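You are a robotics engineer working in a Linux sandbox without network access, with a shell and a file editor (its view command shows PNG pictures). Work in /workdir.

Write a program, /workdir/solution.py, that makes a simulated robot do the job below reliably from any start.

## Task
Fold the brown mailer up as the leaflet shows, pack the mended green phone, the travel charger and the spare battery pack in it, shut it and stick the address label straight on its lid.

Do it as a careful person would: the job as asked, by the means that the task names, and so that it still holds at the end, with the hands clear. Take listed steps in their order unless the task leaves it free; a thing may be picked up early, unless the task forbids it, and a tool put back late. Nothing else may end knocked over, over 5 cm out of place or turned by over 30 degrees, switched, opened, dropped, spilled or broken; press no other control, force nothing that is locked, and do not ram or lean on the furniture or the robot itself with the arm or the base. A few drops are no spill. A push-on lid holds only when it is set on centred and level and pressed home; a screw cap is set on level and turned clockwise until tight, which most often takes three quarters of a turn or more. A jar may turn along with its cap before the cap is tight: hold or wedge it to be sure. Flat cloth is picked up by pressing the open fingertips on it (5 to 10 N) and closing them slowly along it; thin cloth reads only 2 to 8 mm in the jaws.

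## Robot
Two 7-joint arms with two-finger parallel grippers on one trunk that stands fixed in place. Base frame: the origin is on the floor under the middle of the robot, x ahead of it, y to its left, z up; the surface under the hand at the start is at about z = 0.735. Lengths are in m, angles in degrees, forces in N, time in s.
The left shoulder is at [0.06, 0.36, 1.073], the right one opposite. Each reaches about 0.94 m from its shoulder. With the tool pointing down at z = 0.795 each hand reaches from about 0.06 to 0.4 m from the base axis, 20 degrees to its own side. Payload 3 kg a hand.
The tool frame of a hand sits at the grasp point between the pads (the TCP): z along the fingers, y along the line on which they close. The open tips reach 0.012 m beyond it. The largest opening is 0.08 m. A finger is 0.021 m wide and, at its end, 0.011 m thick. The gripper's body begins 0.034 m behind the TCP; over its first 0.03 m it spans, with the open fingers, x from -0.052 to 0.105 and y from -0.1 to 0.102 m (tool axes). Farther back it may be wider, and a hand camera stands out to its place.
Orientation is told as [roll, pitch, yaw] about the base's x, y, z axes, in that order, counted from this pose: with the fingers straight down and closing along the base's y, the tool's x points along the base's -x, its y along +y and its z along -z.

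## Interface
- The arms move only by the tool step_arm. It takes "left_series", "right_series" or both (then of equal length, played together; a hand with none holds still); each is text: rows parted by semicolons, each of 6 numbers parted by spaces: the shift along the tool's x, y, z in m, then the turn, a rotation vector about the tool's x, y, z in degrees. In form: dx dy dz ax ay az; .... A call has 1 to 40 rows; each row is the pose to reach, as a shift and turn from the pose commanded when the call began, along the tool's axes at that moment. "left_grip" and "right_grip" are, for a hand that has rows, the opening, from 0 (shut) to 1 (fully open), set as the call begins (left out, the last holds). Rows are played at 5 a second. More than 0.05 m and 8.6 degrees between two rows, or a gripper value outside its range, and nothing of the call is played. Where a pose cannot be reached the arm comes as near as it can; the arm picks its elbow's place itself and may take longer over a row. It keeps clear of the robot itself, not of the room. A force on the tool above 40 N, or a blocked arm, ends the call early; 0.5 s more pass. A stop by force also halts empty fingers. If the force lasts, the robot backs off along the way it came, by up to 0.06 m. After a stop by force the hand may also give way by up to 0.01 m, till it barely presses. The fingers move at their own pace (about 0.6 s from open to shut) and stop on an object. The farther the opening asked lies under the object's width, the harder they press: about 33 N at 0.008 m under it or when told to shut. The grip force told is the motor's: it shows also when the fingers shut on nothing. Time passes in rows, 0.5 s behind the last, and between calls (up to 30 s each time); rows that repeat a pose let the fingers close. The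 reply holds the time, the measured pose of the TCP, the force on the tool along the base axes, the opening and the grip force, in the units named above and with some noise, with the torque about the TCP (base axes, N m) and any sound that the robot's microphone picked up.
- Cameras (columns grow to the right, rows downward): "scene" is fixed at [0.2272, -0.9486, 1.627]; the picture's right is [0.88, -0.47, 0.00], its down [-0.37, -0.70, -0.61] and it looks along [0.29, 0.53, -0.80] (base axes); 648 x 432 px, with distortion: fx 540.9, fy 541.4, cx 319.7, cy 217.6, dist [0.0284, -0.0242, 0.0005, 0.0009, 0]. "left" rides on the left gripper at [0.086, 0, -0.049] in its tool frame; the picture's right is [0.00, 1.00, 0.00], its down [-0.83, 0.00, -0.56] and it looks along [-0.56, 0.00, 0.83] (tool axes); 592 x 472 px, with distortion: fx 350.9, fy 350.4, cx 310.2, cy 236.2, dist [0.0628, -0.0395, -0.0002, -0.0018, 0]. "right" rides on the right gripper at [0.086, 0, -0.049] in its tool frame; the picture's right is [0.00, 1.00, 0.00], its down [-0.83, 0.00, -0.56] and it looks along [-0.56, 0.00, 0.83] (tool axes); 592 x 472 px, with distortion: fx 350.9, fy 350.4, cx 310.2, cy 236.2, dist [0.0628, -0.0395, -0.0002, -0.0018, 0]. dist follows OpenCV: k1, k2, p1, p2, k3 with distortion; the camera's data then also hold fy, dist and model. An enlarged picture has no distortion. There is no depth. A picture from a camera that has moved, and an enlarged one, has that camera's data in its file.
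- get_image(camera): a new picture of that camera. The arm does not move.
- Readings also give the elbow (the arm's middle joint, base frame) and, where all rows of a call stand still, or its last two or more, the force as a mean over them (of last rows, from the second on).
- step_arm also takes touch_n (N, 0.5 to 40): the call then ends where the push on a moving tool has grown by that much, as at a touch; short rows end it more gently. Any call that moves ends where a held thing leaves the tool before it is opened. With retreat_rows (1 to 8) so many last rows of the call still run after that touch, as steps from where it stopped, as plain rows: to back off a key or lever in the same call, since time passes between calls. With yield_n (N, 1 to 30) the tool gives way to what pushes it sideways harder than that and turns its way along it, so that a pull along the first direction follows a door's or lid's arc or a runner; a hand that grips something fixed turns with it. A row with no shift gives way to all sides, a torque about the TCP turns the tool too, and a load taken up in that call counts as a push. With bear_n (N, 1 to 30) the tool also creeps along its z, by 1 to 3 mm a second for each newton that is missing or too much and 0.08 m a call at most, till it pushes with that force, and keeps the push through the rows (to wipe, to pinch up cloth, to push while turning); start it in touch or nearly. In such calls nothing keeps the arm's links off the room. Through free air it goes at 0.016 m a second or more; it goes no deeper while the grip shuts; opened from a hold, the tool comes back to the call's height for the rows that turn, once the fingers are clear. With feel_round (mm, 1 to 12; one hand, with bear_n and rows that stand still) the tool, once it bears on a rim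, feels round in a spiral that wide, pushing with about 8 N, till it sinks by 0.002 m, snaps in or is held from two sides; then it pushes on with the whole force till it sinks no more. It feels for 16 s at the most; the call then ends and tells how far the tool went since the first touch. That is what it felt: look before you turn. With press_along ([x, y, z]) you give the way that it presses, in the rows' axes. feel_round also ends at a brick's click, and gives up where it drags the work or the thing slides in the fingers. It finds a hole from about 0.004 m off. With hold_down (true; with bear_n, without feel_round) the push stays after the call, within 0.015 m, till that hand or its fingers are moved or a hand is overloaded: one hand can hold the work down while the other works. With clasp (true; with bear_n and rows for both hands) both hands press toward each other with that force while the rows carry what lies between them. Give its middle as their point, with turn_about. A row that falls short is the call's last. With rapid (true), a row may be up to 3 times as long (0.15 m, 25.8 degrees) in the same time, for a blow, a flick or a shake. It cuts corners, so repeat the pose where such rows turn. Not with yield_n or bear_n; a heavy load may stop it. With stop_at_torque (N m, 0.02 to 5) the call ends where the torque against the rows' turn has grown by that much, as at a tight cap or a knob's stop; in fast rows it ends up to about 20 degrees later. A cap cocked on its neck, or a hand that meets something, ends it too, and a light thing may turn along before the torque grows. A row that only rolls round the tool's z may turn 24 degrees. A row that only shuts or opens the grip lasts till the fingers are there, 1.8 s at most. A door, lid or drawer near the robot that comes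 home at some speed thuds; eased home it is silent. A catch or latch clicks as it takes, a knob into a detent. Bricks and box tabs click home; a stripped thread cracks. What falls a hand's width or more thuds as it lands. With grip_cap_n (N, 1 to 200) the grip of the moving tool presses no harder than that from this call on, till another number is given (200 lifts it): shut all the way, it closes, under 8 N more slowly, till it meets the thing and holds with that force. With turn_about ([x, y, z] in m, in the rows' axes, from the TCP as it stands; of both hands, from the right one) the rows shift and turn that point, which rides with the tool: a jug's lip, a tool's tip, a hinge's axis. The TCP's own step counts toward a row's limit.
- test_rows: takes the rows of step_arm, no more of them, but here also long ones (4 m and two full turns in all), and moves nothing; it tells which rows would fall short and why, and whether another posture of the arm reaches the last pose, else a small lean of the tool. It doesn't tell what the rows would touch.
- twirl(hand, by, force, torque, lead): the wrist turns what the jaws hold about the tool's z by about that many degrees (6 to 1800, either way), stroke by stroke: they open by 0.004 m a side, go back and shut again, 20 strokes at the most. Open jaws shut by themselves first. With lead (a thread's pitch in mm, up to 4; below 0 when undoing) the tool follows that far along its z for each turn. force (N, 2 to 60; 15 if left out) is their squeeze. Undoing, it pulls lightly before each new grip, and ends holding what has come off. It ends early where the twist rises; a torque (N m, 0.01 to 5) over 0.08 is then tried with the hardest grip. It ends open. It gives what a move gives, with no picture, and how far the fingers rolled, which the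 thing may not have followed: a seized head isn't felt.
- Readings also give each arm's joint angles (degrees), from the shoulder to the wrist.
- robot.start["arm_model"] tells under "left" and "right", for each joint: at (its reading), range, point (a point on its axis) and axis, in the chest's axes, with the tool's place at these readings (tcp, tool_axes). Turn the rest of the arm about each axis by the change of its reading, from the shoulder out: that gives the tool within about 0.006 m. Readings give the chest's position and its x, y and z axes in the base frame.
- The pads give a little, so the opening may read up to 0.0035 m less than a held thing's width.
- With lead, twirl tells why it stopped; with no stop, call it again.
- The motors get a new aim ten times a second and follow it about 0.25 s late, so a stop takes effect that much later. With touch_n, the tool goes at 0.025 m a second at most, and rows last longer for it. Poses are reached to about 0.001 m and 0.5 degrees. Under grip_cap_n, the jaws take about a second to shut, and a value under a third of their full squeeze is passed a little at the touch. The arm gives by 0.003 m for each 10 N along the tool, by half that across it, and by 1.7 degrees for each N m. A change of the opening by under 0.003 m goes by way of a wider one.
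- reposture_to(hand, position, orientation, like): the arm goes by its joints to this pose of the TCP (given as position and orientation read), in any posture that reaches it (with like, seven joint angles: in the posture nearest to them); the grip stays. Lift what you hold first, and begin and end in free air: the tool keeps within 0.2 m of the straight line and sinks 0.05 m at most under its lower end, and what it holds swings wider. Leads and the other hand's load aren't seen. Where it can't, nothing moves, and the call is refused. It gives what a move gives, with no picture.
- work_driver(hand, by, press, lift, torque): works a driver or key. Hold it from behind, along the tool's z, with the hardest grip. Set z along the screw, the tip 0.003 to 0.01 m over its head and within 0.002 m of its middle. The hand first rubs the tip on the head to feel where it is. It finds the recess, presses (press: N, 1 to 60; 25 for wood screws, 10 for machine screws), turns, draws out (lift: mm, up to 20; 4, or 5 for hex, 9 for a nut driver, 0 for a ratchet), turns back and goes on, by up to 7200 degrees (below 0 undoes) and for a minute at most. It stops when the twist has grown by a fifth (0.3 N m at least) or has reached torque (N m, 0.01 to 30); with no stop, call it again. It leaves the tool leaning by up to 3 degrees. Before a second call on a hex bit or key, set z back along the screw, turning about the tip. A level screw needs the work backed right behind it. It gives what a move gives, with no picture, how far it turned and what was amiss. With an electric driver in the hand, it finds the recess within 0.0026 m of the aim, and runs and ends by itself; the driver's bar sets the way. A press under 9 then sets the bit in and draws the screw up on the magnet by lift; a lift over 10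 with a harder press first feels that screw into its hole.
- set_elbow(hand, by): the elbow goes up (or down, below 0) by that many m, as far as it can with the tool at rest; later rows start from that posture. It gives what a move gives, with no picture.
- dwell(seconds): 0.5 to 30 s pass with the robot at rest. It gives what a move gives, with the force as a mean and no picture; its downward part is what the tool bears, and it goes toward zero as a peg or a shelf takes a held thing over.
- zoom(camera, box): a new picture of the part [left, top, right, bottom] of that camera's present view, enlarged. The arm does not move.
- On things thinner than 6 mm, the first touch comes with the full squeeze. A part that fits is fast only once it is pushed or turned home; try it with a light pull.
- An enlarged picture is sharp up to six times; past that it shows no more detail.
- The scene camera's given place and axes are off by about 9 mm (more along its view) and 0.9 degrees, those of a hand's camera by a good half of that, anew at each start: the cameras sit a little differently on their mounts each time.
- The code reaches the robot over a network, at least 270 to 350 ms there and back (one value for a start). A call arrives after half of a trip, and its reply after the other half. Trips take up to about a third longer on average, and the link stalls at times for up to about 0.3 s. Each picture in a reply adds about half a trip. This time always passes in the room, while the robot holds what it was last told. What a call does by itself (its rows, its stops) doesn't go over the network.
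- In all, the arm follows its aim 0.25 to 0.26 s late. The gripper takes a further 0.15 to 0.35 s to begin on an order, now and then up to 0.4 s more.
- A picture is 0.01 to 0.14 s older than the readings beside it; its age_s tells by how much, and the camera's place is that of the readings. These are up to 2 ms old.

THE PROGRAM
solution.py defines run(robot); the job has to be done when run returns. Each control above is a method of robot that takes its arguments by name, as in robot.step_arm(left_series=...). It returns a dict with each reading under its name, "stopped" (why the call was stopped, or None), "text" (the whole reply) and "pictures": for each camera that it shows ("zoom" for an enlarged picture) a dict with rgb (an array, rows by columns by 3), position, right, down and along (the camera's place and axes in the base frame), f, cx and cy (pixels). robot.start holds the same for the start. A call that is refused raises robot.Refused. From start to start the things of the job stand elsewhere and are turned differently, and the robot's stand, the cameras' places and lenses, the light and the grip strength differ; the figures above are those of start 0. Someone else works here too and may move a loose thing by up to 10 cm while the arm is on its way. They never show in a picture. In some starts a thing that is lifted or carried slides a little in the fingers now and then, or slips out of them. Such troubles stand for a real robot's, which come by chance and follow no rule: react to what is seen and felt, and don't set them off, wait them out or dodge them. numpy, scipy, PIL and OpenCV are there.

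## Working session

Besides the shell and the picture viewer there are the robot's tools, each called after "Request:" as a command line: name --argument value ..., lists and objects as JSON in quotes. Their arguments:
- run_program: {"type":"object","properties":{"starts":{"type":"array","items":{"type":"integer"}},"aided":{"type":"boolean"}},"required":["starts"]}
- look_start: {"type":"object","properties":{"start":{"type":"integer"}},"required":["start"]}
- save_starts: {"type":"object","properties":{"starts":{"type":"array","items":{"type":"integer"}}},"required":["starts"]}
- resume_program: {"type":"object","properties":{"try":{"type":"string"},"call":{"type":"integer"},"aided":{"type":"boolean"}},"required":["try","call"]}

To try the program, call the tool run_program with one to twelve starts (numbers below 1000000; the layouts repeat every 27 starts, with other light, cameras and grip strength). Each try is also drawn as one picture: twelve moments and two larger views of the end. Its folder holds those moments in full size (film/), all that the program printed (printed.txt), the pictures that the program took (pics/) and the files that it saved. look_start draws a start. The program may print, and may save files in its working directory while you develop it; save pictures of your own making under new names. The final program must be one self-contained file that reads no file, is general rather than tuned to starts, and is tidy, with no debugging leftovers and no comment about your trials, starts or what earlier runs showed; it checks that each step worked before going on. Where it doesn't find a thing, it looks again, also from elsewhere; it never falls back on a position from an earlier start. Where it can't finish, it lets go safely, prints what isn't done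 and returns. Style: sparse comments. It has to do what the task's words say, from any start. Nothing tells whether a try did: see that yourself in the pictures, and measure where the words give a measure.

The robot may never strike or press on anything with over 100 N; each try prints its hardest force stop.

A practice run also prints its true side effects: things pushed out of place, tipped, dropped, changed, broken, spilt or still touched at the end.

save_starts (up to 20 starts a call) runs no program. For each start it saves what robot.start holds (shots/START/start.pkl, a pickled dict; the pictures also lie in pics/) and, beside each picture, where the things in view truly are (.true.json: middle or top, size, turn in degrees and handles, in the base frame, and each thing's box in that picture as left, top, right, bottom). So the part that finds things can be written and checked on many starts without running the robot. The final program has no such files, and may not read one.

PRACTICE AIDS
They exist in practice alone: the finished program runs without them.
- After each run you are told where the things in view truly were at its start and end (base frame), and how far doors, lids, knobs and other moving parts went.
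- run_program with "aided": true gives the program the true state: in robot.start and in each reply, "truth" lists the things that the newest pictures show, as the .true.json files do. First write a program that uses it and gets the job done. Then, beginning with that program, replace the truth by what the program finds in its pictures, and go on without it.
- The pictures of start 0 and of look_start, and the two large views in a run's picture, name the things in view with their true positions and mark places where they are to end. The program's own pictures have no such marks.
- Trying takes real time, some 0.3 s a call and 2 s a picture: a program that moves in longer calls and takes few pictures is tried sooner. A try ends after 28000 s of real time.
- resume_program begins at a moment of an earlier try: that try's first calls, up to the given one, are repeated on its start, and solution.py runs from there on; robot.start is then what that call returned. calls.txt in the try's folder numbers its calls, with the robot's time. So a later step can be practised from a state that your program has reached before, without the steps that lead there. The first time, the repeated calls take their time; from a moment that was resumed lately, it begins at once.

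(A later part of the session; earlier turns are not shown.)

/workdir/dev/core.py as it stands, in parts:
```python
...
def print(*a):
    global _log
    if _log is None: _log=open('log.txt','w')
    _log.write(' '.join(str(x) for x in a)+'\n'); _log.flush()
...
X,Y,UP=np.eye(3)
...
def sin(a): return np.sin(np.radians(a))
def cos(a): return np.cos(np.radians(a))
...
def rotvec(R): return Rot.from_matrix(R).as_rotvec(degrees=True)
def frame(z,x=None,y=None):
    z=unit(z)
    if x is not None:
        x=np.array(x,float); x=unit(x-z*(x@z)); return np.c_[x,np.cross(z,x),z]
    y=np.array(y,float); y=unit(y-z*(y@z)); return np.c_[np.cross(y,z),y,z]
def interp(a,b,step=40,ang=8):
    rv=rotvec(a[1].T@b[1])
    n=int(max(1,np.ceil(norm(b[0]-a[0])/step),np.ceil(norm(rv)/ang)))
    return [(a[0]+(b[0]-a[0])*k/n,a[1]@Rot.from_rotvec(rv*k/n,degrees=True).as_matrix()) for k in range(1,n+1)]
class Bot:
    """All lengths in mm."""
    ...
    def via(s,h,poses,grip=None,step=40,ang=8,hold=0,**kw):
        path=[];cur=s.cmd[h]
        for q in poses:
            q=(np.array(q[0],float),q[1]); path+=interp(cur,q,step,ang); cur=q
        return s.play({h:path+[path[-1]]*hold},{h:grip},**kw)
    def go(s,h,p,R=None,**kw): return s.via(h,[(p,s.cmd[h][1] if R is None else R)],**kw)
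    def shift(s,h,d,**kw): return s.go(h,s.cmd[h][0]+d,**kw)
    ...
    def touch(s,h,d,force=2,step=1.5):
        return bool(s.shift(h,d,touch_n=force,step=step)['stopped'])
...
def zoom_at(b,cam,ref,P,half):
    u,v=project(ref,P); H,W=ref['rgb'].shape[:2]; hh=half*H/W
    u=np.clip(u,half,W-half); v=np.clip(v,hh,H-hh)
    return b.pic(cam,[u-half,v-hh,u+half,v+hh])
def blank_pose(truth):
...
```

```bash
cd /workdir && ls && cat dev/core.py && cat dev/e7.py
```

```text
dev
l.sh
m.py
pics
runs
shots
solution.py
start0
tmp
import numpy as np, cv2, time, pickle
from scipy.spatial.transform import Rotation as Rot
np.set_printoptions(precision=1,suppress=True,linewidth=200)
_log=None
def print(*a):
    global _log
    if _log is None: _log=open('log.txt','w')
    _log.write(' '.join(str(x) for x in a)+'\n'); _log.flush()
def short(k): return ''.join(w[0] for w in k.replace('brown mailer ','').split()).upper()
R0=np.diag([-1.,1.,-1.])
X,Y,UP=np.eye(3)
HANDS=('left','right')
class Trouble(Exception): pass
def sin(a): return np.sin(np.radians(a))
def cos(a): return np.cos(np.radians(a))
def norm(v): return float(np.linalg.norm(v))
def rpy2R(o): return Rot.from_euler('xyz',o,degrees=True).as_matrix()@R0
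def R2rpy(R): return Rot.from_matrix(R@R0.T).as_euler('xyz',degrees=True)
def unit(v):
    v=np.array(v,float); return v/norm(v)
def rot(axis,deg): return Rot.from_rotvec(unit(axis)*deg,degrees=True).as_matrix()
def Rz(d): return rot(UP,d)
def rotvec(R): return Rot.from_matrix(R).as_rotvec(degrees=True)
def frame(z,x=None,y=None):
    z=unit(z)
    if x is not None:
        x=np.array(x,float); x=unit(x-z*(x@z)); return np.c_[x,np.cross(z,x),z]
    y=np.array(y,float); y=unit(y-z*(y@z)); return np.c_[np.cross(y,z),y,z]
def interp(a,b,step=40,ang=8):
    rv=rotvec(a[1].T@b[1])
    n=int(max(1,np.ceil(norm(b[0]-a[0])/step),np.ceil(norm(rv)/ang)))
    return [(a[0]+(b[0]-a[0])*k/n,a[1]@Rot.from_rotvec(rv*k/n,degrees=True).as_matrix()) for k in range(1,n+1)]
class Bot:
    """All lengths in mm."""
    def __init__(s,robot):
        s.r=robot; s.last=robot.start; s.ref=(np.zeros(3),np.eye(3)); s.truth={}
        s.cmd={h:s.pose(h) for h in HANDS}
    def pose(s,h): return np.array(s.last[h+'_position'])*1000,rpy2R(s.last[h+'_orientation'])
    def force(s,h): return np.array(s.last.get(h+'_mean force',s.last[h+'_force']))
    def width(s,h): return s.last[h+'_gripper_width']*1000
    def joints(s,h): return np.array(s.last[h+'_joint angles'])
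    def sync(s,h): s.cmd[h]=s.pose(h)
    def rows(s,h,poses):
        p0,Ra=s.cmd[h]
        return ';'.join(' '.join('%.5f'%v for v in np.r_[Ra.T@(p-p0)/1000,rotvec(Ra.T@R)]) for p,R in poses)
    def log(s,h,goal):
        p,R=s.pose(h); c,M=s.ref
        ex=' | '.join(l for l in s.last['text'].split('\n') if not l.startswith(('time','left_','right_','chest','left joints','right joints','stops so')))
        print('#%d t=%.0f'%(s.r._n,s.last['time']),h[0],M.T@(p-c),'err',M.T@(p-goal[0]),'%.1f'%norm(rotvec(R.T@goal[1])),'F',M.T@s.force(h),'w %.1f'%s.width(h),
              'touch' if 'as much as was asked' in ex else ex[:200])
    def play(s,paths,grip={},soft=False,**kw):
        n=max(len(v) for v in paths.values())
        paths={h:v+[v[-1]]*(n-len(v)) for h,v in paths.items()}
        for i in range(0,n,40):
            a={h+'_series':s.rows(h,v[i:i+40]) for h,v in paths.items()}
            if i==0: a.update({h+'_grip':min(1,g/80) for h,g in grip.items() if g is not None})
            old=dict(s.cmd)
            s.last=s.r.step_arm(**a,**kw)
            for h,v in paths.items():
                goal=s.cmd[h]=v[i:i+40][-1]; p=s.pose(h)[0]
                s.log(h,goal)
                if s.last['stopped']:
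                    line=[old[h]]+v[i:i+40]
                    fine=[q for u,w in zip(line,line[1:]) for q in interp(u,w,.1,.2)]+[old[h]]
                    s.cmd[h]=min(fine,key=lambda q:norm(q[0]-p))
                    if 'as much as was asked' not in s.last['text']: s.sync(h)
                elif 'bear_n' in kw:
                    d=old[h][1]@np.array(kw.get('press_along',[0,0,1.]))
                    s.cmd[h]=(goal[0]+d*(d@(p-goal[0])),goal[1])
            if 'out of reach' in s.last['text']:
                for h in paths: s.sync(h)
                print([s.joints(h) for h in HANDS])
                if not soft: raise Trouble('out of reach')
            if s.last['stopped']:
                if not soft and 'as much as was asked' not in s.last['text']: raise Trouble(s.last['stopped'])
                break
        return s.last
    def via(s,h,poses,grip=None,step=40,ang=8,hold=0,**kw):
        path=[];cur=s.cmd[h]
        for q in poses:
            q=(np.array(q[0],float),q[1]); path+=interp(cur,q,step,ang); cur=q
        return s.play({h:path+[path[-1]]*hold},{h:grip},**kw)
    def go(s,h,p,R=None,**kw): return s.via(h,[(p,s.cmd[h][1] if R is None else R)],**kw)
    def shift(s,h,d,**kw): return s.go(h,s.cmd[h][0]+d,**kw)
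    def exact(s,h,p,R=None,tol=.6,n=2,**kw):
        R=s.cmd[h][1] if R is None else R
        s.go(h,p,R,hold=1,**kw)
        for i in range(n):
            if norm(s.pose(h)[0]-p)<tol: break
            s.sync(h); s.go(h,p,R,hold=1)
        s.sync(h)
    def touch(s,h,d,force=2,step=1.5):
        return bool(s.shift(h,d,touch_n=force,step=step)['stopped'])
    def pic(s,cam,box=None,show=True):
        r=s.r.get_image(camera=cam) if box is None else s.r.zoom(camera=cam,box=[float(v) for v in box])
        if 'truth' in r:
            s.truth={t['name']:t for t in r['truth']}
            if show: print('  pic #%d'%s.r._n,cam,' '.join('%s=%.0f'%(short(k),t['now']) for k,t in sorted(s.truth.items()) if 'now' in t),[(t['centre'],t['yaw'],t['tilt']) for k,t in s.truth.items() if k=='brown mailer'])
        return list(r['pictures'].values())[0]
def project(pic,P):
    R=np.array([pic['right'],pic['down'],pic['along']]);q=(np.array(P)-np.array(pic['position'])*1000)@R.T
    z=np.maximum(q[...,2],1);x=q[...,0]/z;y=q[...,1]/z
    if pic.get('dist') is not None:
        k1,k2,p1,p2,k3=pic['dist'];r2=np.minimum(x*x+y*y,1.6);g=1+k1*r2+k2*r2**2+k3*r2**3
        x,y=x*g+2*p1*x*y+p2*(r2+2*x*x),y*g+p1*(r2+2*y*y)+2*p2*x*y
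    return np.stack([pic['f']*x+pic['cx'],pic.get('fy',pic['f'])*y+pic['cy']],-1)
def zoom_at(b,cam,ref,P,half):
    u,v=project(ref,P); H,W=ref['rgb'].shape[:2]; hh=half*H/W
    u=np.clip(u,half,W-half); v=np.clip(v,hh,H-hh)
    return b.pic(cam,[u-half,v-hh,u+half,v+hh])
def blank_pose(truth):
    piv={'back wall':(0,51.3),'front wall':(0,-51.3)}
    T={t['name']:t for t in truth}; m=T['brown mailer']
    flat=all(abs(t.get('now',0))<2 for t in truth)
    if flat: piv.update({'lid':(0,112.2),'tuck flap':(0,212.2)})
    for n,g in(('left',-1),('right',1)):
        piv.update({n+' outer wall':(g*93.3,0)})
        if flat: piv.update({n+' back ear':(g*90,82.7),n+' front ear':(g*90,-82.7),n+' inner wall':(g*161.1,0),n+' wall top':(g*154.4,0),n+' lid wing':(g*82,160.7)})
    A=[(0,0)];B=[m['centre'][:2]]
    for k,v in piv.items():
        if 'brown mailer '+k in T: A.append(v);B.append(T['brown mailer '+k]['pivot'][:2])
    A=np.array(A);B=np.array(B)*1000
    a=(A-A.mean(0))@[1,1j];bb=(B-B.mean(0))@[1,1j]
    yaw=np.degrees(np.angle((bb*a.conj()).sum())) if len(A)>3 else m['yaw']
    M=Rz(yaw); c=B.mean(0)-M[:2,:2]@A.mean(0)
    return np.r_[c,738.5],M
def run(robot):
    b=Bot(robot)
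    c,M=b.ref=blank_pose(robot.start['truth'])
    W=lambda *p:c+M@np.array(p)
    sc=robot.start['pictures']['scene']
    def rep(): zoom_at(b,'scene',sc,W(0,120,70),90)
    h='right'
    U=M@Y; H=W(35,51.3,0); Lp=215.7
    RR=M@frame(-UP,x=X)
    P=lambda u,z:H+u*U+z*UP+12*UP+U*11.6
    b.go(h,P(Lp+5,150),RR,grip=0)
    RL=M@frame(-UP,x=-Y)
    b.via('left',[(W(-115,-22,150),RL),(W(-115,-22,22),RL)],grip=80,hold=1)
    b.touch('left',-UP*16)
    b.shift('left',0,hold=5,bear_n=20,hold_down=True)
    print(b.joints('left'),b.joints('right'))
    b.go(h,P(Lp+5,6),hold=1)
    b.touch(h,-UP*14)
    b.touch(h,-U*12,3,1.2)
    b.shift(h,-U*.7,hold=2)
    def arc(a):
        r=Lp-np.interp(a,[0,5,15,30,55,80],[0,1.5,3.5,4.5,5,13]); return P(r*cos(a),r*sin(a))
    off=b.cmd[h][0]-arc(0); t0=0
    for t in (3,9,18,30,60,90):
        b.via(h,[(arc(x)+off,RR) for x in np.arange(t0+1.5,t+.1,1.5)],hold=3); t0=t
        if t>=18: rep()
        if t==18 and abs(b.truth['brown mailer back wall']['now'])<3: return
    b.shift(h,U*40+UP*0,step=10); b.shift(h,U*60+UP*10,step=10); rep()
    robot.dwell(seconds=10); rep()
    b.shift(h,UP*50)
    def flap(bw,l,tf,r=42):
        a=np.cumsum([bw,l,tf]); u=[60.9,100,r]@cos(a); z=[60.9,100,r]@sin(a)
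        return H+u*U+z*UP,M@frame([0,-cos(a[2]),-sin(a[2])],x=X)
    T=lambda k:b.truth['brown mailer '+k]['now']
    a=np.array([T('back wall'),T('lid'),T('tuck flap')])
    b.go(h,*flap(*a,r=90),grip=80)
    b.exact(h,*flap(*a),n=1)
    b.shift(h,0,grip=0,hold=4); rep()
    for nxt in([88,-25,0],[90,-45,35],[90,-80,80],[104,-104,104],[90,-90,90]):
        b.via(h,[flap(*q) for q in np.linspace(a,nxt,9)[1:]],hold=3); a=np.array(nxt); rep()
    b.shift(h,0,grip=80,hold=4); rep()
    b.shift(h,UP*80); robot.dwell(seconds=20); rep()
```

```bash
cd /workdir && cat dev/arm.py && cat dev/model.py && cat tmp/off.py && cat tmp/t3.py && cat l.sh m.py
```

```text
def skew(a): return np.array([[0,-a[2],a[1]],[a[2],0,-a[0]],[-a[1],a[0],0]])
HAND_BALLS=np.array([(0,y,-52,19) for y in np.linspace(-84,84,9)]+[(0,y*.93,-78,26 if abs(y)>50 else 32) for y in np.linspace(-84,84,9)]
    +[(0,0,-115,46),(0,0,-140,46),(0,0,-170,46),(0,-62,-127,30),(0,70,-108,18),(92,0,-58,22),(68,0,-75,12),(48,0,-90,12),(-40,0,-52,22),(-40,0,-66,22)])
class Chain:
    def __init__(s,model,chest):
        s.at=np.array(model['at']);s.lim=np.array(model['range'])
        s.pt=(np.array(model['point'])+chest)*1000;s.ax=np.array([unit(a) for a in model['axis']])
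        s.p=(np.array(model['tcp'])+chest)*1000;s.R=np.array(model['tool_axes']).T
        s.K=[skew(a) for a in s.ax];s.KK=[k@k for k in s.K]
    def fk(s,q):
        R=np.eye(3);t=np.zeros(3);P=np.empty((7,3));A=np.empty((7,3))
        for i,d in enumerate(np.radians(q-s.at)):
            P[i]=R@s.pt[i]+t;A[i]=R@s.ax[i]
            R=R@(np.eye(3)+np.sin(d)*s.K[i]+(1-np.cos(d))*s.KK[i]);t=P[i]-R@s.pt[i]
        return R@s.p+t,R@s.R,P,A
    def ik(s,p,R,q,n=40,out=None):
        q=np.array(q,float);lo=s.lim[:,0]+2;hi=s.lim[:,1]-2
        for i in range(n):
            pp,RR,P,A=s.fk(q)
            e=np.r_[p-pp,300*np.radians(rotvec(R@RR.T))]
            J=np.vstack([np.cross(A,pp-P).T,300*A.T])
            if out is not None:
                side=unit(np.cross(UP,P[4]-P[0]))*np.sign(P[0,1])
                e=np.r_[e,.3*(out-side@(P[3]-P[0]))]
                J=np.vstack([J,.3*np.r_[np.cross(A[:3],P[3]-P[:3])@side,0,0,0,0]])
            if norm(e)<.2: break
            d=J.T@np.linalg.solve(J@J.T+100*np.eye(len(e)),e)
            stuck=((q<=lo)&(d<0))|((q>=hi)&(d>0))
            if stuck.any():
                J[:,stuck]=0;d=J.T@np.linalg.solve(J@J.T+100*np.eye(len(e)),e)
            d=np.degrees(d);d*=min(1,15/np.abs(d).max())
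            q=np.clip(q+d,lo,hi)
        return q,norm(e[:6])
    def balls(s,q):
        p,R,P,A=s.fk(q)
        w=P[5];z=R[:,2];k=p-z*207
        ex=[(w,55),(k,50),(k-z*35,50),((w+k)/2,50)]
        up=-A[4] if A[4]@(w-P[3])>0 else A[4]
        ex+=[(w-A[5]*75,55),(w-A[5]*80+up*70,42),(w-A[5]*65+up*140,42),(w+A[5]*15,52)]
        ex+=[(w+up*d,60) for d in(200,260,320)]+[(P[3]+A[3]*d,62) for d in(-60,0,60)]
        return np.vstack([np.c_[p+HAND_BALLS[:,:3]@R.T,HAND_BALLS[:,3]],[np.r_[a,r] for a,r in ex]])
def gap(a,b): return (np.linalg.norm(a[:,None,:3]-b[None,:,:3],axis=2)-a[:,None,3]-b[None,:,3]).min()
def _panels():
    P={'B':(None,None,None,[(-93.2,-51.3),(93.2,-51.3),(93.2,51.3),(-93.2,51.3)])}
    P['FW']=('B',(0,-51.3),(-1,0),[(-89.8,-51.3),(-89.8,-111.7),(-10.5,-111.7),(-8,-104.5),(0,-101.2),(8,-104.5),(10.5,-111.7),(89.8,-111.7),(89.8,-51.3)])
    P['BW']=('B',(0,51.3),(1,0),[(89.8,51.3),(89.8,112.2),(-89.8,112.2),(-89.8,51.3)])
    P['L']=('BW',(0,112.2),(1,0),[(82.4,112.2),(82.4,212.2),(-82.4,212.2),(-82.4,112.2)])
    P['TF']=('L',(0,212.2),(1,0),[(77.2,212.2),(77.2,245),(75,254),(69,262),(62,265.6),(54,267),(-54,267),(-62,265.6),(-69,262),(-75,254),(-77.2,245),(-77.2,212.2)])
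    for n,g in(('L',-1),('R',1)):
        m=lambda pts:[(g*x,y) for x,y in pts]
        ear=[(90,55),(133,55),(136.8,58.5),(136.8,94.7),(111.5,108.7),(90,109.8)]
        P[n+'FE']=('FW',(g*90,0),(0,-g),m([(x,-y) for x,y in ear]))
        P[n+'BE']=('BW',(g*90,0),(0,-g),m(ear))
        P[n+'OW']=('B',(g*93.2,0),(0,-g),m([(93.2,-51.3),(99,-52.8),(154.4,-52.8),(154.4,52.8),(99,52.8),(93.2,51.3)]))
        P[n+'WT']=(n+'OW',(g*154.4,0),(0,-g),m([(154.4,-48.7),(161.1,-48.7),(161.1,48.7),(154.4,48.7)]))
        P[n+'IW']=(n+'WT',(g*161.1,0),(0,-g),m([(161.1,-48.7),(219.4,-45.6),(219.4,45.6),(161.1,48.7)]))
        P[n+'LW']=('L',(g*82,0),(0,-g),m([(82,115),(91,117),(103,123),(115,133.5),(125,145),(133.7,156.7),(133.7,186.7),(82,204.4)]))
    return P
PANELS=_panels()
def panel_frames(ang):
    F={}
    for k,(par,piv,ax,pts) in PANELS.items():
        if par is None: F[k]=(np.eye(3),np.zeros(3));continue
        R,t=F[par];Q=rot([*ax,0],ang.get(k,0));p=np.array([*piv,0.])
        F[k]=(R@Q,t+R@(p-Q@p))
    return F
def panel_cloud(ang,step=4):
    out={}
    for k,(R,t) in panel_frames(ang).items():
        pts=np.array(PANELS[k][3],np.float32);lo=pts.min(0);hi=pts.max(0)
        G=[(x,y) for x in np.arange(lo[0],hi[0],step) for y in np.arange(lo[1],hi[1],step) if cv2.pointPolygonTest(pts,(float(x),float(y)),False)>0]
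        for a,b in zip(pts,np.roll(pts,1,0)): G+=list(np.linspace(a,b,int(np.linalg.norm(a-b)/step*2)+2))
        G=np.array(G);out[k]=np.c_[G,np.zeros(len(G))]@R.T+t
    return out
def box_dist(q,lo,hi):
    d=np.maximum(np.array(lo)-q,q-np.array(hi));return np.linalg.norm(np.maximum(d,0),axis=1)+np.minimum(d.max(1),0)
def hand_dist(p,R,w,pts):
    """mm, same frame; distances to fingers, body, camera"""
    q=(pts-p)@R;f=np.c_[q[:,0],np.abs(q[:,1])-w/2,q[:,2]]
    fin=np.minimum(box_dist(f,(-10.5,0,-8),(10.5,11.5,12)),box_dist(f-np.c_[0*f[:,0],np.clip((-8-f[:,2])*.55,0,15),0*f[:,0]],(-10.5,0,-34),(10.5,11.5,-8)))
    body=np.minimum(box_dist(q,(-21,-102,-60),(21,102,-34)),box_dist(q,(-32,-102,-100),(32,102,-55)))
    body=np.minimum(body,box_dist(q,(-46,-90,-200),(46,46,-100)))
    body=np.minimum(body,box_dist(q,(-52,-18,-77),(-20,18,-40)))
    cam=np.minimum(box_dist((q-[93,0,-59])@rot([0,1,0],-34),(-13,-13,-13),(13,13,13)),box_dist((q-[55,0,-85])@rot([0,1,0],-34),(-40,-7,-5),(40,7,5)))
    return fin.min(),body.min(),cam.min()
for f in('core','arm','model'): exec(open(f'/workdir/dev/{f}.py').read())
import builtins,json;print=builtins.print
D=pickle.load(open('/workdir/shots/10/start.pkl','rb'))
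CH={h:Chain(D['arm_model'][h],np.array([0,0,1.073])) for h in('left','right')}
Q0={'left':np.array([42,12,0,110,0,58,42.]),'right':np.array([-10,10,0,120,0,50,-10.])}
def solve(h,p,R,q=None,out=0):
    best=None
    for q7 in ((-150,-40,70) if q is None else (None,)):
        qq=Q0[h].copy() if q is None else q
        if q7 is not None: qq[6]=q7
        a=CH[h].fk(qq)[:2]
        for pp,RR in interp(a,(p,R),80,25): qq,e=CH[h].ik(pp,RR,qq,n=5,out=out)
        r=CH[h].ik(p,R,qq,out=out)
        if best is None or r[1]<best[1]-.3: best=r
    return best
def start_pose(s):
    return blank_pose(json.load(open(f'/workdir/shots/{s}/pics/000_scene.true.json'))['things'])
exec(open('tmp/off.py').read())
def study(name,c,M,hold,moves,outs=(0,0)):
    W=lambda p:c+M@np.array(p)
    hh,hp,hR=hold; o='left' if hh=='right' else 'right'
    qh,e=solve(hh,W(hp),M@hR,out=outs[0]); s=f'{name}: hold e={e:.0f} q4={qh[3]:.0f} q7={qh[6]:.0f} |'
    q=None
    for p,R in moves:
        q,e=solve(o,W(p),M@R,q,out=outs[1]); s+=f' e={e:.0f} q4={q[3]:.0f} gap={gap(CH[hh].balls(qh),CH[o].balls(q)):.0f};'
    print(s,'q7=%.0f'%q[6])
if __name__=='__main__':
  for c in((390,-310),(480,-330),(580,-290),(450,-390)):
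    c=np.r_[c,738.5];M=Rz(-90);print(c)
    V=lambda x:frame(-UP,x=x)
    for out in(0,100):
        study('FW  L lifts',c,M,('right',(115,35,13),V(Y)),[((-40,-123,12),V(-X)),((-40,-93,62),V(-X)),((-40,-47,60),V(-X))],(out,0))
        study('FW  R lifts',c,M,('left',(-115,35,13),V(Y)),[((50,-123,12),V(X)),((50,-93,62),V(X)),((50,-47,60),V(X))],(0,out))
        study('lid R lifts',c,M,('left',(-115,-22,13),V(-Y)),[((40,279,12),V(X)),((40,170,195),V(X)),((40,60,205),V(X)),((40,137,105),V(X))],(0,out))
#!/bin/bash
d=$(ls -d /workdir/runs/*_* | tail -1); echo $d; cat $d/log.txt | cut -c1-260 | tail -${1:-200}; tail -5 $d/printed.txt
import sys,glob,cv2,numpy as np,os
d=sorted(glob.glob('/workdir/runs/*_*'))[-1]
a=sys.argv[1:]
if a and a[0].startswith('r'): d=glob.glob('/workdir/runs/%s_*'%a[0][1:].zfill(3))[0]; a=a[1:]
fs=[f for f in sorted(glob.glob(d+'/pics/*.png')) if not os.path.basename(f).startswith('000')]
if a:
    sel=[]
    for x in a:
        if ':' in x:
            q=[int(v) if v else None for v in x.split(':')]; sel+=fs[slice(*q)]
        else: sel.append(fs[int(x)])
    fs=sel
n=len(fs);cols=1 if n==1 else 2 if n<=4 else 3 if n<=9 else 4;w={1:640,2:600,3:440,4:350}[cols];h=int(w*.72)
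ims=[]
for f in fs:
    im=cv2.imread(f);k=min(w/im.shape[1],h/im.shape[0]);im=cv2.resize(im,None,fx=k,fy=k,interpolation=cv2.INTER_AREA)
    o=np.zeros((h,w,3),np.uint8);o[:im.shape[0],:im.shape[1]]=im[:h,:w];cv2.putText(o,os.path.basename(f)[:-4],(3,16),0,.55,(0,255,255),2);ims.append(o)
while len(ims)%cols: ims.append(ims[0]*0)
cv2.imwrite('/workdir/tmp/m.png',np.vstack([np.hstack(ims[i:i+cols]) for i in range(0,len(ims),cols)]));print(d,n)
```

```bash
cd /workdir && ls runs start0/pics shots/8 shots/8/pics && cat runs/020*/log.txt | cut -c1-220
```

```text
runs:
002_start0
003_start0
004_start0
005_start10
006_start10
007_start15
008_start15
009_start12
010_start12
011_start10
012_start12
013_start15
014_start15
015_start15
016_start15
017_start15
018_start15
019_start8
020_start8

shots/8:
pics
start.pkl

shots/8/pics:
000_left.json
000_left.png
000_left.true.json
000_right.json
000_right.png
000_right.true.json
000_scene.json
000_scene.png
000_scene.true.json

start0/pics:
000_left.json
000_left.png
000_right.json
000_right.png
000_scene.json
000_scene.png
#2 t=3 r [ 34.6 283.4 161.3] err [-0.4 -0.2 -0.7] 0.2 F [-0.6 -0.7  0.1] w 0.0 
#3 t=6 l [-113.3  -22.3   21.8] err [ 1.7 -0.3 -0.2] 0.3 F [-0.  -0.3  0.3] w 80.0 
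#4 t=9 l [-114.8  -22.1   13.6] err [ 0.2 -0.1  7.6] 0.2 F [ 0.  -1.1 -0.2] w 80.0 touch
#5 t=11 l [-114.4  -22.    13.3] err [ 0.6  0.  -0.3] 0.2 F [-7.6 -7.6 17.7] w 79.9 
[50.2 59.1  7.4 75.3 -9.1 46.1 48.3] [-15.3  35.2   8.4  94.1  -6.2  51.  -82.5]
#6 t=13 r [ 35.2 282.8  18.5] err [ 0.2 -0.8  0.5] 0.1 F [0.3 1.2 0. ] w 0.0 
#7 t=15 r [ 34.3 283.2  10.8] err [-0.7 -0.4  6.8] 0.1 F [ 0.1 -0.5 -1.1] w 0.0 touch
#8 t=18 r [ 35.2 277.5  11.1] err [0.2 5.9 0.3] 0.2 F [-0.2  2.3  0.1] w 0.0 touch
#9 t=19 r [ 35.2 277.5  11. ] err [0.2 0.7 0.2] 0.2 F [1.  1.6 0. ] w 0.0 
#10 t=21 r [ 35.5 276.9  22.5] err [0.5 1.4 0.5] 0.3 F [0.8 4.6 0.1] w 0.0 
#11 t=23 r [ 36.1 273.8  45. ] err [1.1 2.  0.8] 0.5 F [0.7 6.4 0.8] w 0.0 
#12 t=26 r [ 36.3 264.6  78.1] err [1.3 2.  1.8] 0.5 F [1.8 6.9 1.5] w 0.0 
  pic #13 scene BW=9 FW=0 LBE=0 LFE=0 LIW=0 LOW=-0 LWT=0 L=12 RLW=-0 TF=5 [([0.47, -0.364, 0.738], -102.0, 0)]
#14 t=30 r [ 36.1 244.7 117.4] err [1.1 0.8 1. ] 0.3 F [2.8 3.9 1. ] w 0.0 
  pic #15 scene BW=13 FW=0 LBE=0 LFE=0 LIW=0 LOW=-0 LWT=0 L=22 RLW=-0 TF=6 [([0.47, -0.364, 0.738], -102.0, 0)]
#16 t=36 r [ 35.4 165.  191. ] err [ 0.4 -0.6 -0.9] 0.1 F [ 0.  -0.1  0.1] w 0.0 
  pic #17 scene BW=-0 FW=0 LBE=0 LFE=0 LIW=0 LLW=-0 LOW=-0 LWT=0 L=5 TF=0 [([0.47, -0.364, 0.738], -102.0, 0)]
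#18 t=42 r [ 35.3  60.3 212.8] err [ 0.3 -0.7 -0.7] 0.1 F [ 0.2 -0.1 -0.1] w 0.0 
  pic #19 scene BW=-0 FW=0 LBE=0 LFE=0 LIW=0 LLW=-0 LOW=-0 LWT=0 L=5 RBE=0 [([0.47, -0.364, 0.738], -102.0, 0)]
#20 t=44 r [ 35.  100.4 213.1] err [-0.  -0.6 -0.4] 0.1 F [-0.   0.2  0.8] w 0.0 
#21 t=46 r [ 35.7 160.5 222.5] err [ 0.7 -0.6 -1. ] 0.1 F [-0.4 -0.3 -0.5] w 0.0 
  pic #22 scene BW=-0 FW=0 LBE=0 LFE=0 LIW=0 LLW=-0 LOW=-0 LWT=0 L=5 TF=0 [([0.47, -0.364, 0.738], -102.0, 0)]
  pic #24 scene BW=-0 FW=0 LBE=0 LFE=0 LIW=0 LLW=-0 LOW=-0 LWT=0 L=5 TF=0 [([0.47, -0.364, 0.738], -102.0, 0)]
#25 t=60 r [ 36.2 159.  273.5] err [ 1.2 -2.1  0. ] 0.1 F [ 0.7 -0.9 -0.5] w 0.0 
#26 t=62 r [ 34.4 233.3 137.7] err [ -0.6 -68.1 120.5] 40.2 F [ 0.6 -0.2 -0.1] w 80.0 right hand out of reach, approached as far as the arm can: row 6 (row 6: the arm is stretched; short by 0.006 m and 2.0 degrees)
[array([50.3, 59.2,  7.4, 75. , -9.1, 46.1, 48.4]), array([-10.5,  74.8,   6.2,  26.2,  -2.2, 123.5, -84.7])]
```

View /workdir/start0/pics/000_scene.png

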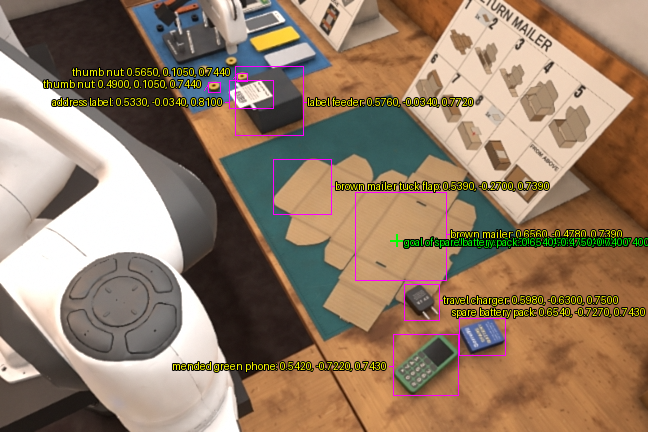

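```bash
cd /workdir && cat > dev/e8.py <<'EOF'
def run(robot):
    b=Bot(robot)
    c,M=b.ref=blank_pose(robot.start['truth'])
    print(repr(c.tolist()),rotvec(M))
    W=lambda *p:c+M@np.array(p)
    sc=robot.start['pictures']['scene']
    def rep(): zoom_at(b,'scene',sc,W(0,120,70),110)
    h='right'
    U=M@Y; H=W(35,51.3,0); Lp=215.7
    RR=M@frame(-UP,x=X)
    P=lambda u,z:H+u*U+z*UP+12*UP+U*11.6
    b.go(h,P(Lp+5,150),RR,grip=0)
    RL=M@frame(-UP,x=-Y)
    b.via('left',[(W(-115,-22,150),RL),(W(-115,-22,22),RL)],grip=80,hold=1)
    b.touch('left',-UP*16)
    b.shift('left',0,hold=5,bear_n=20,hold_down=True)
    b.go(h,P(Lp+5,6),hold=1)
    b.touch(h,-UP*14)
    b.touch(h,-U*12,3,1.2)
    b.shift(h,-U*.7,hold=2)
    def arc(a):
        r=Lp-np.interp(a,[0,5,15,30,55,80],[0,1.5,3.5,4.5,5,13]); return P(r*cos(a),r*sin(a))
    off=b.cmd[h][0]-arc(0)
    b.via(h,[(arc(x)+off,RR) for x in np.arange(1.5,30.1,1.5)],hold=1); rep()
    b.via(h,[(arc(x)+off+U*(30-x)*.4,RR) for x in np.arange(27,-.1,-3)],hold=1); rep()
    def arc2(a):
        r=Lp-np.interp(a,[4,10,20,45,90],[1,2,3,3.5,4]); return P(r*cos(a),r*sin(a)-np.interp(a,[4,30,60,90],[15,15,22,25]))+off
    t0=4
    for t in (12,20,30,45,60,75,92):
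        b.via(h,[(arc2(x),RR) for x in np.linspace(t0,t,6)],hold=3); t0=t
        if t>=20: rep()
    b.shift(h,U*110,step=10);rep()
    robot.dwell(seconds=20); rep()
EOF
cat dev/core.py dev/e8.py > solution.py
```

```text
(no output)
```

Request:
run_program --starts '[8]' --aided true

```text
start 8: the program ran to its end; ended at 76 s after 29 calls; force stops 0; side effects: pk box is still touched; pk box left roll is still touched; pk box left inner is still touched; picture: runs/021_start8/film.png
truly, at the start (base frame, m): brown mailer middle [0.47, -0.364, 0.738], turned -102.0 degrees; mended green phone middle [0.41, -0.639, 0.743], turned 100.0 degrees; brown mailer inside top [0.474, -0.364, 0.74], turned -102.0 degrees; travel charger middle [0.517, -0.763, 0.745], turned -76.0 degrees; spare battery pack middle [0.721, -0.733, 0.743], turned 151.0 degrees; address label middle [0.539, -0.03, 0.81], turned -92.0 degrees; label feeder middle [0.582, -0.031, 0.772], turned -92.0 degrees; pressure plate middle [0.655, 0.12, 0.749], turned -90.0 degrees; brown mailer right wall top middle [0.437, -0.518, 0.738], turned to -0.0 degrees (shut 90.0, open 0.0); brown mailer right outer wall middle [0.444, -0.485, 0.738], turned to -0.0 degrees (shut 90.0, open 0.0); brown mailer right inner wall middle [0.43, -0.55, 0.738], turned to -0.0 degrees (shut 90.0, open 0.0); brown mailer right back ear middle [0.526, -0.49, 0.738], turned to 0.0 degrees (shut 90.0, open 0.0); thumb nut middle [0.515, 0.105, 0.744], turned 90.0 degrees; brown mailer right front ear middle [0.368, -0.457, 0.738], turned to -0.0 degrees (shut 90.0, open 0.0); brown mailer right lid wing middle [0.607, -0.499, 0.738], turned to 0.0 degrees (shut 90.0, open 0.0); brown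 mailer left inner wall middle [0.51, -0.177, 0.738], turned to -0.0 degrees (shut 90.0, open 0.0)
truly, at the end (base frame, m): brown mailer middle [0.47, -0.364, 0.738], turned -102.0 degrees; mended green phone middle [0.41, -0.639, 0.743], turned 100.0 degrees; brown mailer inside top [0.474, -0.365, 0.74], turned -102.0 degrees; travel charger middle [0.517, -0.763, 0.745], turned -76.0 degrees; spare battery pack middle [0.721, -0.733, 0.743], turned 151.0 degrees; address label middle [0.539, -0.03, 0.81], turned -92.0 degrees; brown mailer left outer wall middle [0.496, -0.243, 0.738], turned to -0.0 degrees (shut 90.0, open 0.0); brown mailer left wall top middle [0.504, -0.21, 0.738], turned to 0.0 degrees (shut 90.0, open 0.0); brown mailer left front ear middle [0.415, -0.237, 0.739], turned to 0.1 degrees (shut 90.0, open 0.0); brown mailer left inner wall middle [0.511, -0.178, 0.738], turned to 0.0 degrees (shut 90.0, open 0.0); brown mailer tuck flap middle [0.663, -0.406, 0.847], turned to 1.2 degrees (shut 90.0, open 0.0); brown mailer left back ear middle [0.572, -0.271, 0.747], turned to 0.0 degrees (shut 90.0, open 0.0); brown mailer front wall middle [0.39, -0.347, 0.739], turned to 0.1 degrees (shut 90.0, open 0.0); brown mailer lid middle [0.612, -0.395, 0.792], turned to 30.2 degrees (shut 90.0, open 0.0); brown mailer back wall middle [0.55, -0.381, 0.747], turned to 16.1 degrees (shut 90.0, open 0.0); brown mailer right lid wing middle [0.59, -0.497, 0.792], turned to -0.0 degrees (shut 90.0, open 0.0)
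truly, parts that move: brown mailer right wall top turns from 90 (shut) to 0 (open) degrees: -0 at the start, -0 to -0 on the way, -0 at the end; brown mailer right outer wall turns from 90 (shut) to 0 (open) degrees: -0 at the start, -0 to -0 on the way, -0 at the end; brown mailer right inner wall turns from 90 (shut) to 0 (open) degrees: -0 at the start, -0 to -0 on the way, -0 at the end; brown mailer right back ear turns from 90 (shut) to 0 (open) degrees: 0 at the start, 0 to 0 on the way, 0 at the end; brown mailer right front ear turns from 90 (shut) to 0 (open) degrees: -0 at the start, -0 to -0 on the way, -0 at the end; brown mailer right lid wing turns from 90 (shut) to 0 (open) degrees: 0 at the start, 0 to 0 on the way, -0 at the end; brown mailer left inner wall turns from 90 (shut) to 0 (open) degrees: -0 at the start, -0 to -0 on the way, 0 at the end; brown mailer tuck flap turns from 90 (shut) to 0 (open) degrees: -0 at the start, -0 to 6.5 on the way, 1.2 at the end
```

```bash
cd /workdir && ./l.sh
```

```text
/workdir/runs/021_start8
[470.2901991781112, -363.49691277055626, 738.5] [  -0.    -0.  -102.1]
#2 t=3 r [ 34.9 283.4 161.8] err [-0.1 -0.2 -0.2] 0.2 F [-0.6 -0.3  0. ] w 0.0 
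#3 t=6 l [-113.2  -22.1   21.3] err [ 1.8 -0.1 -0.7] 0.3 F [-0.1 -0.5  0.3] w 80.0 
#4 t=9 l [-114.6  -22.1   13.5] err [ 0.4 -0.1  7.5] 0.2 F [0.4 0.1 0.9] w 80.0 touch
#5 t=11 l [-114.3  -22.    13.2] err [ 0.7  0.  -0.3] 0.2 F [-7.5 -7.3 17.2] w 80.1 
#6 t=13 r [ 35.8 283.5  18.2] err [ 0.8 -0.1  0.2] 0.2 F [-0.5 -0.2  0.4] w 0.0 
#7 t=15 r [ 34.7 283.   10.6] err [-0.3 -0.6  6.6] 0.3 F [ 0.2 -0.3 -1. ] w 0.0 touch
#8 t=18 r [ 35.5 277.5  10.9] err [0.5 5.9 0.3] 0.3 F [0.6 1.1 0.4] w 0.0 touch
#9 t=19 r [ 35.6 277.5  10.9] err [0.6 0.7 0.3] 0.3 F [ 0.6  1.7 -0. ] w 0.0 
#10 t=24 r [ 36.4 244.6 117.6] err [1.4 0.7 1.4] 0.4 F [3.5 3.7 1.8] w 0.0 
  pic #11 scene BW=13 FW=0 LBE=0 LFE=0 LIW=0 LOW=-0 LWT=0 L=22 RLW=-0 TF=6 [([0.47, -0.364, 0.738], -102.0, 0)]
#12 t=28 r [ 35.6 288.7  11. ] err [ 0.6 -0.   0.4] 0.4 F [-0.2 -0.4  0.6] w 0.0 
  pic #13 scene BW=-0 FW=0 LBE=0 LFE=0 LIW=0 LOW=-0 LWT=0 L=4 RLW=-0 TF=0 [([0.47, -0.364, 0.738], -102.0, 0)]
#14 t=31 r [ 36.3 271.1  41.3] err [1.3 1.2 1.3] 0.3 F [1.1 5.3 1. ] w 0.0 
#15 t=34 r [ 36.3 262.   69.8] err [1.3 1.  1.5] 0.3 F [1.  4.6 1.3] w 0.0 
  pic #16 scene BW=6 FW=0 LBE=0 LFE=0 LIW=0 LOW=-0 LWT=0 L=18 RLW=-0 TF=3 [([0.47, -0.364, 0.738], -102.0, 0)]
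#17 t=37 r [ 36.2 245.8 103.3] err [1.2 0.7 1.4] 0.3 F [2.1 3.1 0.4] w 0.0 
  pic #18 scene BW=12 FW=0 LBE=0 LFE=0 LIW=0 LOW=-0 LWT=0 L=23 RLW=-0 TF=5 [([0.47, -0.364, 0.738], -102.0, 0)]
#19 t=40 r [ 36.  210.8 142.1] err [ 1.  -0.3 -0. ] 0.3 F [0.9 1.6 0.2] w 0.0 
  pic #20 scene BW=16 FW=0 LBE=0 LFE=0 LIW=0 LOW=-0 LWT=0 L=36 RLW=-0 TF=5 [([0.47, -0.364, 0.739], -102.0, 0)]
#21 t=44 r [ 35.1 167.2 172.3] err [0.1 0.2 0.1] 0.3 F [-0.3  0.6 -0.9] w 0.0 
  pic #22 scene BW=21 FW=0 LBE=0 LFE=0 LIW=0 LOW=-0 LWT=0 L=49 RLW=-0 TF=5 [([0.47, -0.364, 0.739], -102.0, 0)]
#23 t=47 r [ 35.  116.3 191.8] err [-0.   0.4  0.1] 0.3 F [ 1.   0.5 -0.3] w 0.0 
  pic #24 scene FW=0 LBE=0 LFE=0 LIW=0 LLW=-0 LOW=-0 LWT=0 L=57 RLW=-0 TF=5 [([0.47, -0.364, 0.739], -102.0, 0)]
#25 t=50 r [ 34.3  52.9 197.9] err [-0.7 -0.7  0.7] 0.3 F [-0.3  1.   0.3] w 0.0 
  pic #26 scene FW=0 LBE=0 LFE=0 LIW=0 LLW=-0 LOW=-0 LWT=0 L=64 RLW=-0 TF=5 [([0.47, -0.364, 0.738], -102.0, 0)]
#27 t=54 r [ 34.9 162.6 197.6] err [-0.1 -1.1  0.4] 0.2 F [0.5 0.6 0.6] w 0.0 
  pic #28 scene BW=16 FW=0 LBE=0 LFE=0 LIW=0 LOW=-0 LWT=0 L=30 RLW=-0 TF=1 [([0.47, -0.364, 0.738], -102.0, 0)]
  pic #30 scene BW=16 FW=0 LBE=0 LFE=0 LIW=0 LOW=-0 LWT=0 L=30 RLW=-0 TF=1 [([0.47, -0.364, 0.738], -102.0, 0)]
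```

```bash
cd /workdir && cat > dev/e9.py <<'EOF'
def run(robot):
    b=Bot(robot)
    c,M=b.ref=blank_pose(robot.start['truth'])
    W=lambda *p:c+M@np.array(p)
    sc=robot.start['pictures']['scene']
    def rep():
        zoom_at(b,'scene',sc,W(40,-70,20),50); print('     FW',b.truth.get('brown mailer front wall',{}).get('now'))
    h='right'
    U=-M@Y; H=W(60,-51.3,0); Lp=60.4
    RR=M@frame(-UP,x=X)
    P=lambda u,z:H+u*U+z*UP+12*UP+U*11.6
    b.go(h,P(Lp+5,150),RR,grip=0)
    RL=M@frame(-UP,x=Y)
    b.via('left',[(W(-150,36,150),RL),(W(-150,36,22),RL)],grip=80,hold=1)
    b.touch('left',-UP*16)
    b.shift('left',0,hold=5,bear_n=28,hold_down=True)
    b.go(h,P(Lp+5,6),hold=1)
    b.touch(h,-UP*14)
    b.touch(h,-U*12,3,1.2)
    b.shift(h,-U*.7,hold=2)
    def arc(a):
        r=Lp-np.interp(a,[0,5,15,30,55,80],[0,1.5,2.5,3,3,3]); return P(r*cos(a),r*sin(a))
    off=b.cmd[h][0]-arc(0); print('off',M.T@off)
    b.via(h,[(arc(x)+off,RR) for x in np.arange(3,33.1,3)],hold=3); rep()
    b.via(h,[(arc(x)+off+U*(33-x)*.25,RR) for x in np.arange(27,-.1,-9)],hold=1); rep()
    def arc2(a):
        if a<=90:
            return P(Lp*cos(a)+1.5*sin(a)-np.interp(a,[0,30,60,90],[1.5,1.5,1,0]),Lp*sin(a)-np.interp(a,[8,45,90],[8,8,12]))+off*[1,1,0]
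        r=48; q=np.array([r*cos(a)+1.5*sin(a),r*sin(a)-1.5*cos(a)]); return P(*q)+off*[1,1,0]
    t0=8
    for t,wait in ((50,0),(70,0),(90,0),(90,30),(110,0),(130,0),(150,0),(165,0)):
        b.via(h,[(arc2(x),RR) for x in np.arange(t0,t,7)]+[(arc2(t),RR)],hold=5); rep()
        if wait:
            print(M.T@np.array(robot.dwell(seconds=wait)['right_force']))
        t0=max(8,int(.6*(t-14))-12)
        b.via(h,[(arc2(x),RR) for x in np.arange(t,t0,-10)]+[(arc2(t0)+U*5,RR)],hold=1); rep()
EOF
cat dev/core.py dev/e9.py > solution.py
```

```text
(no output)
```

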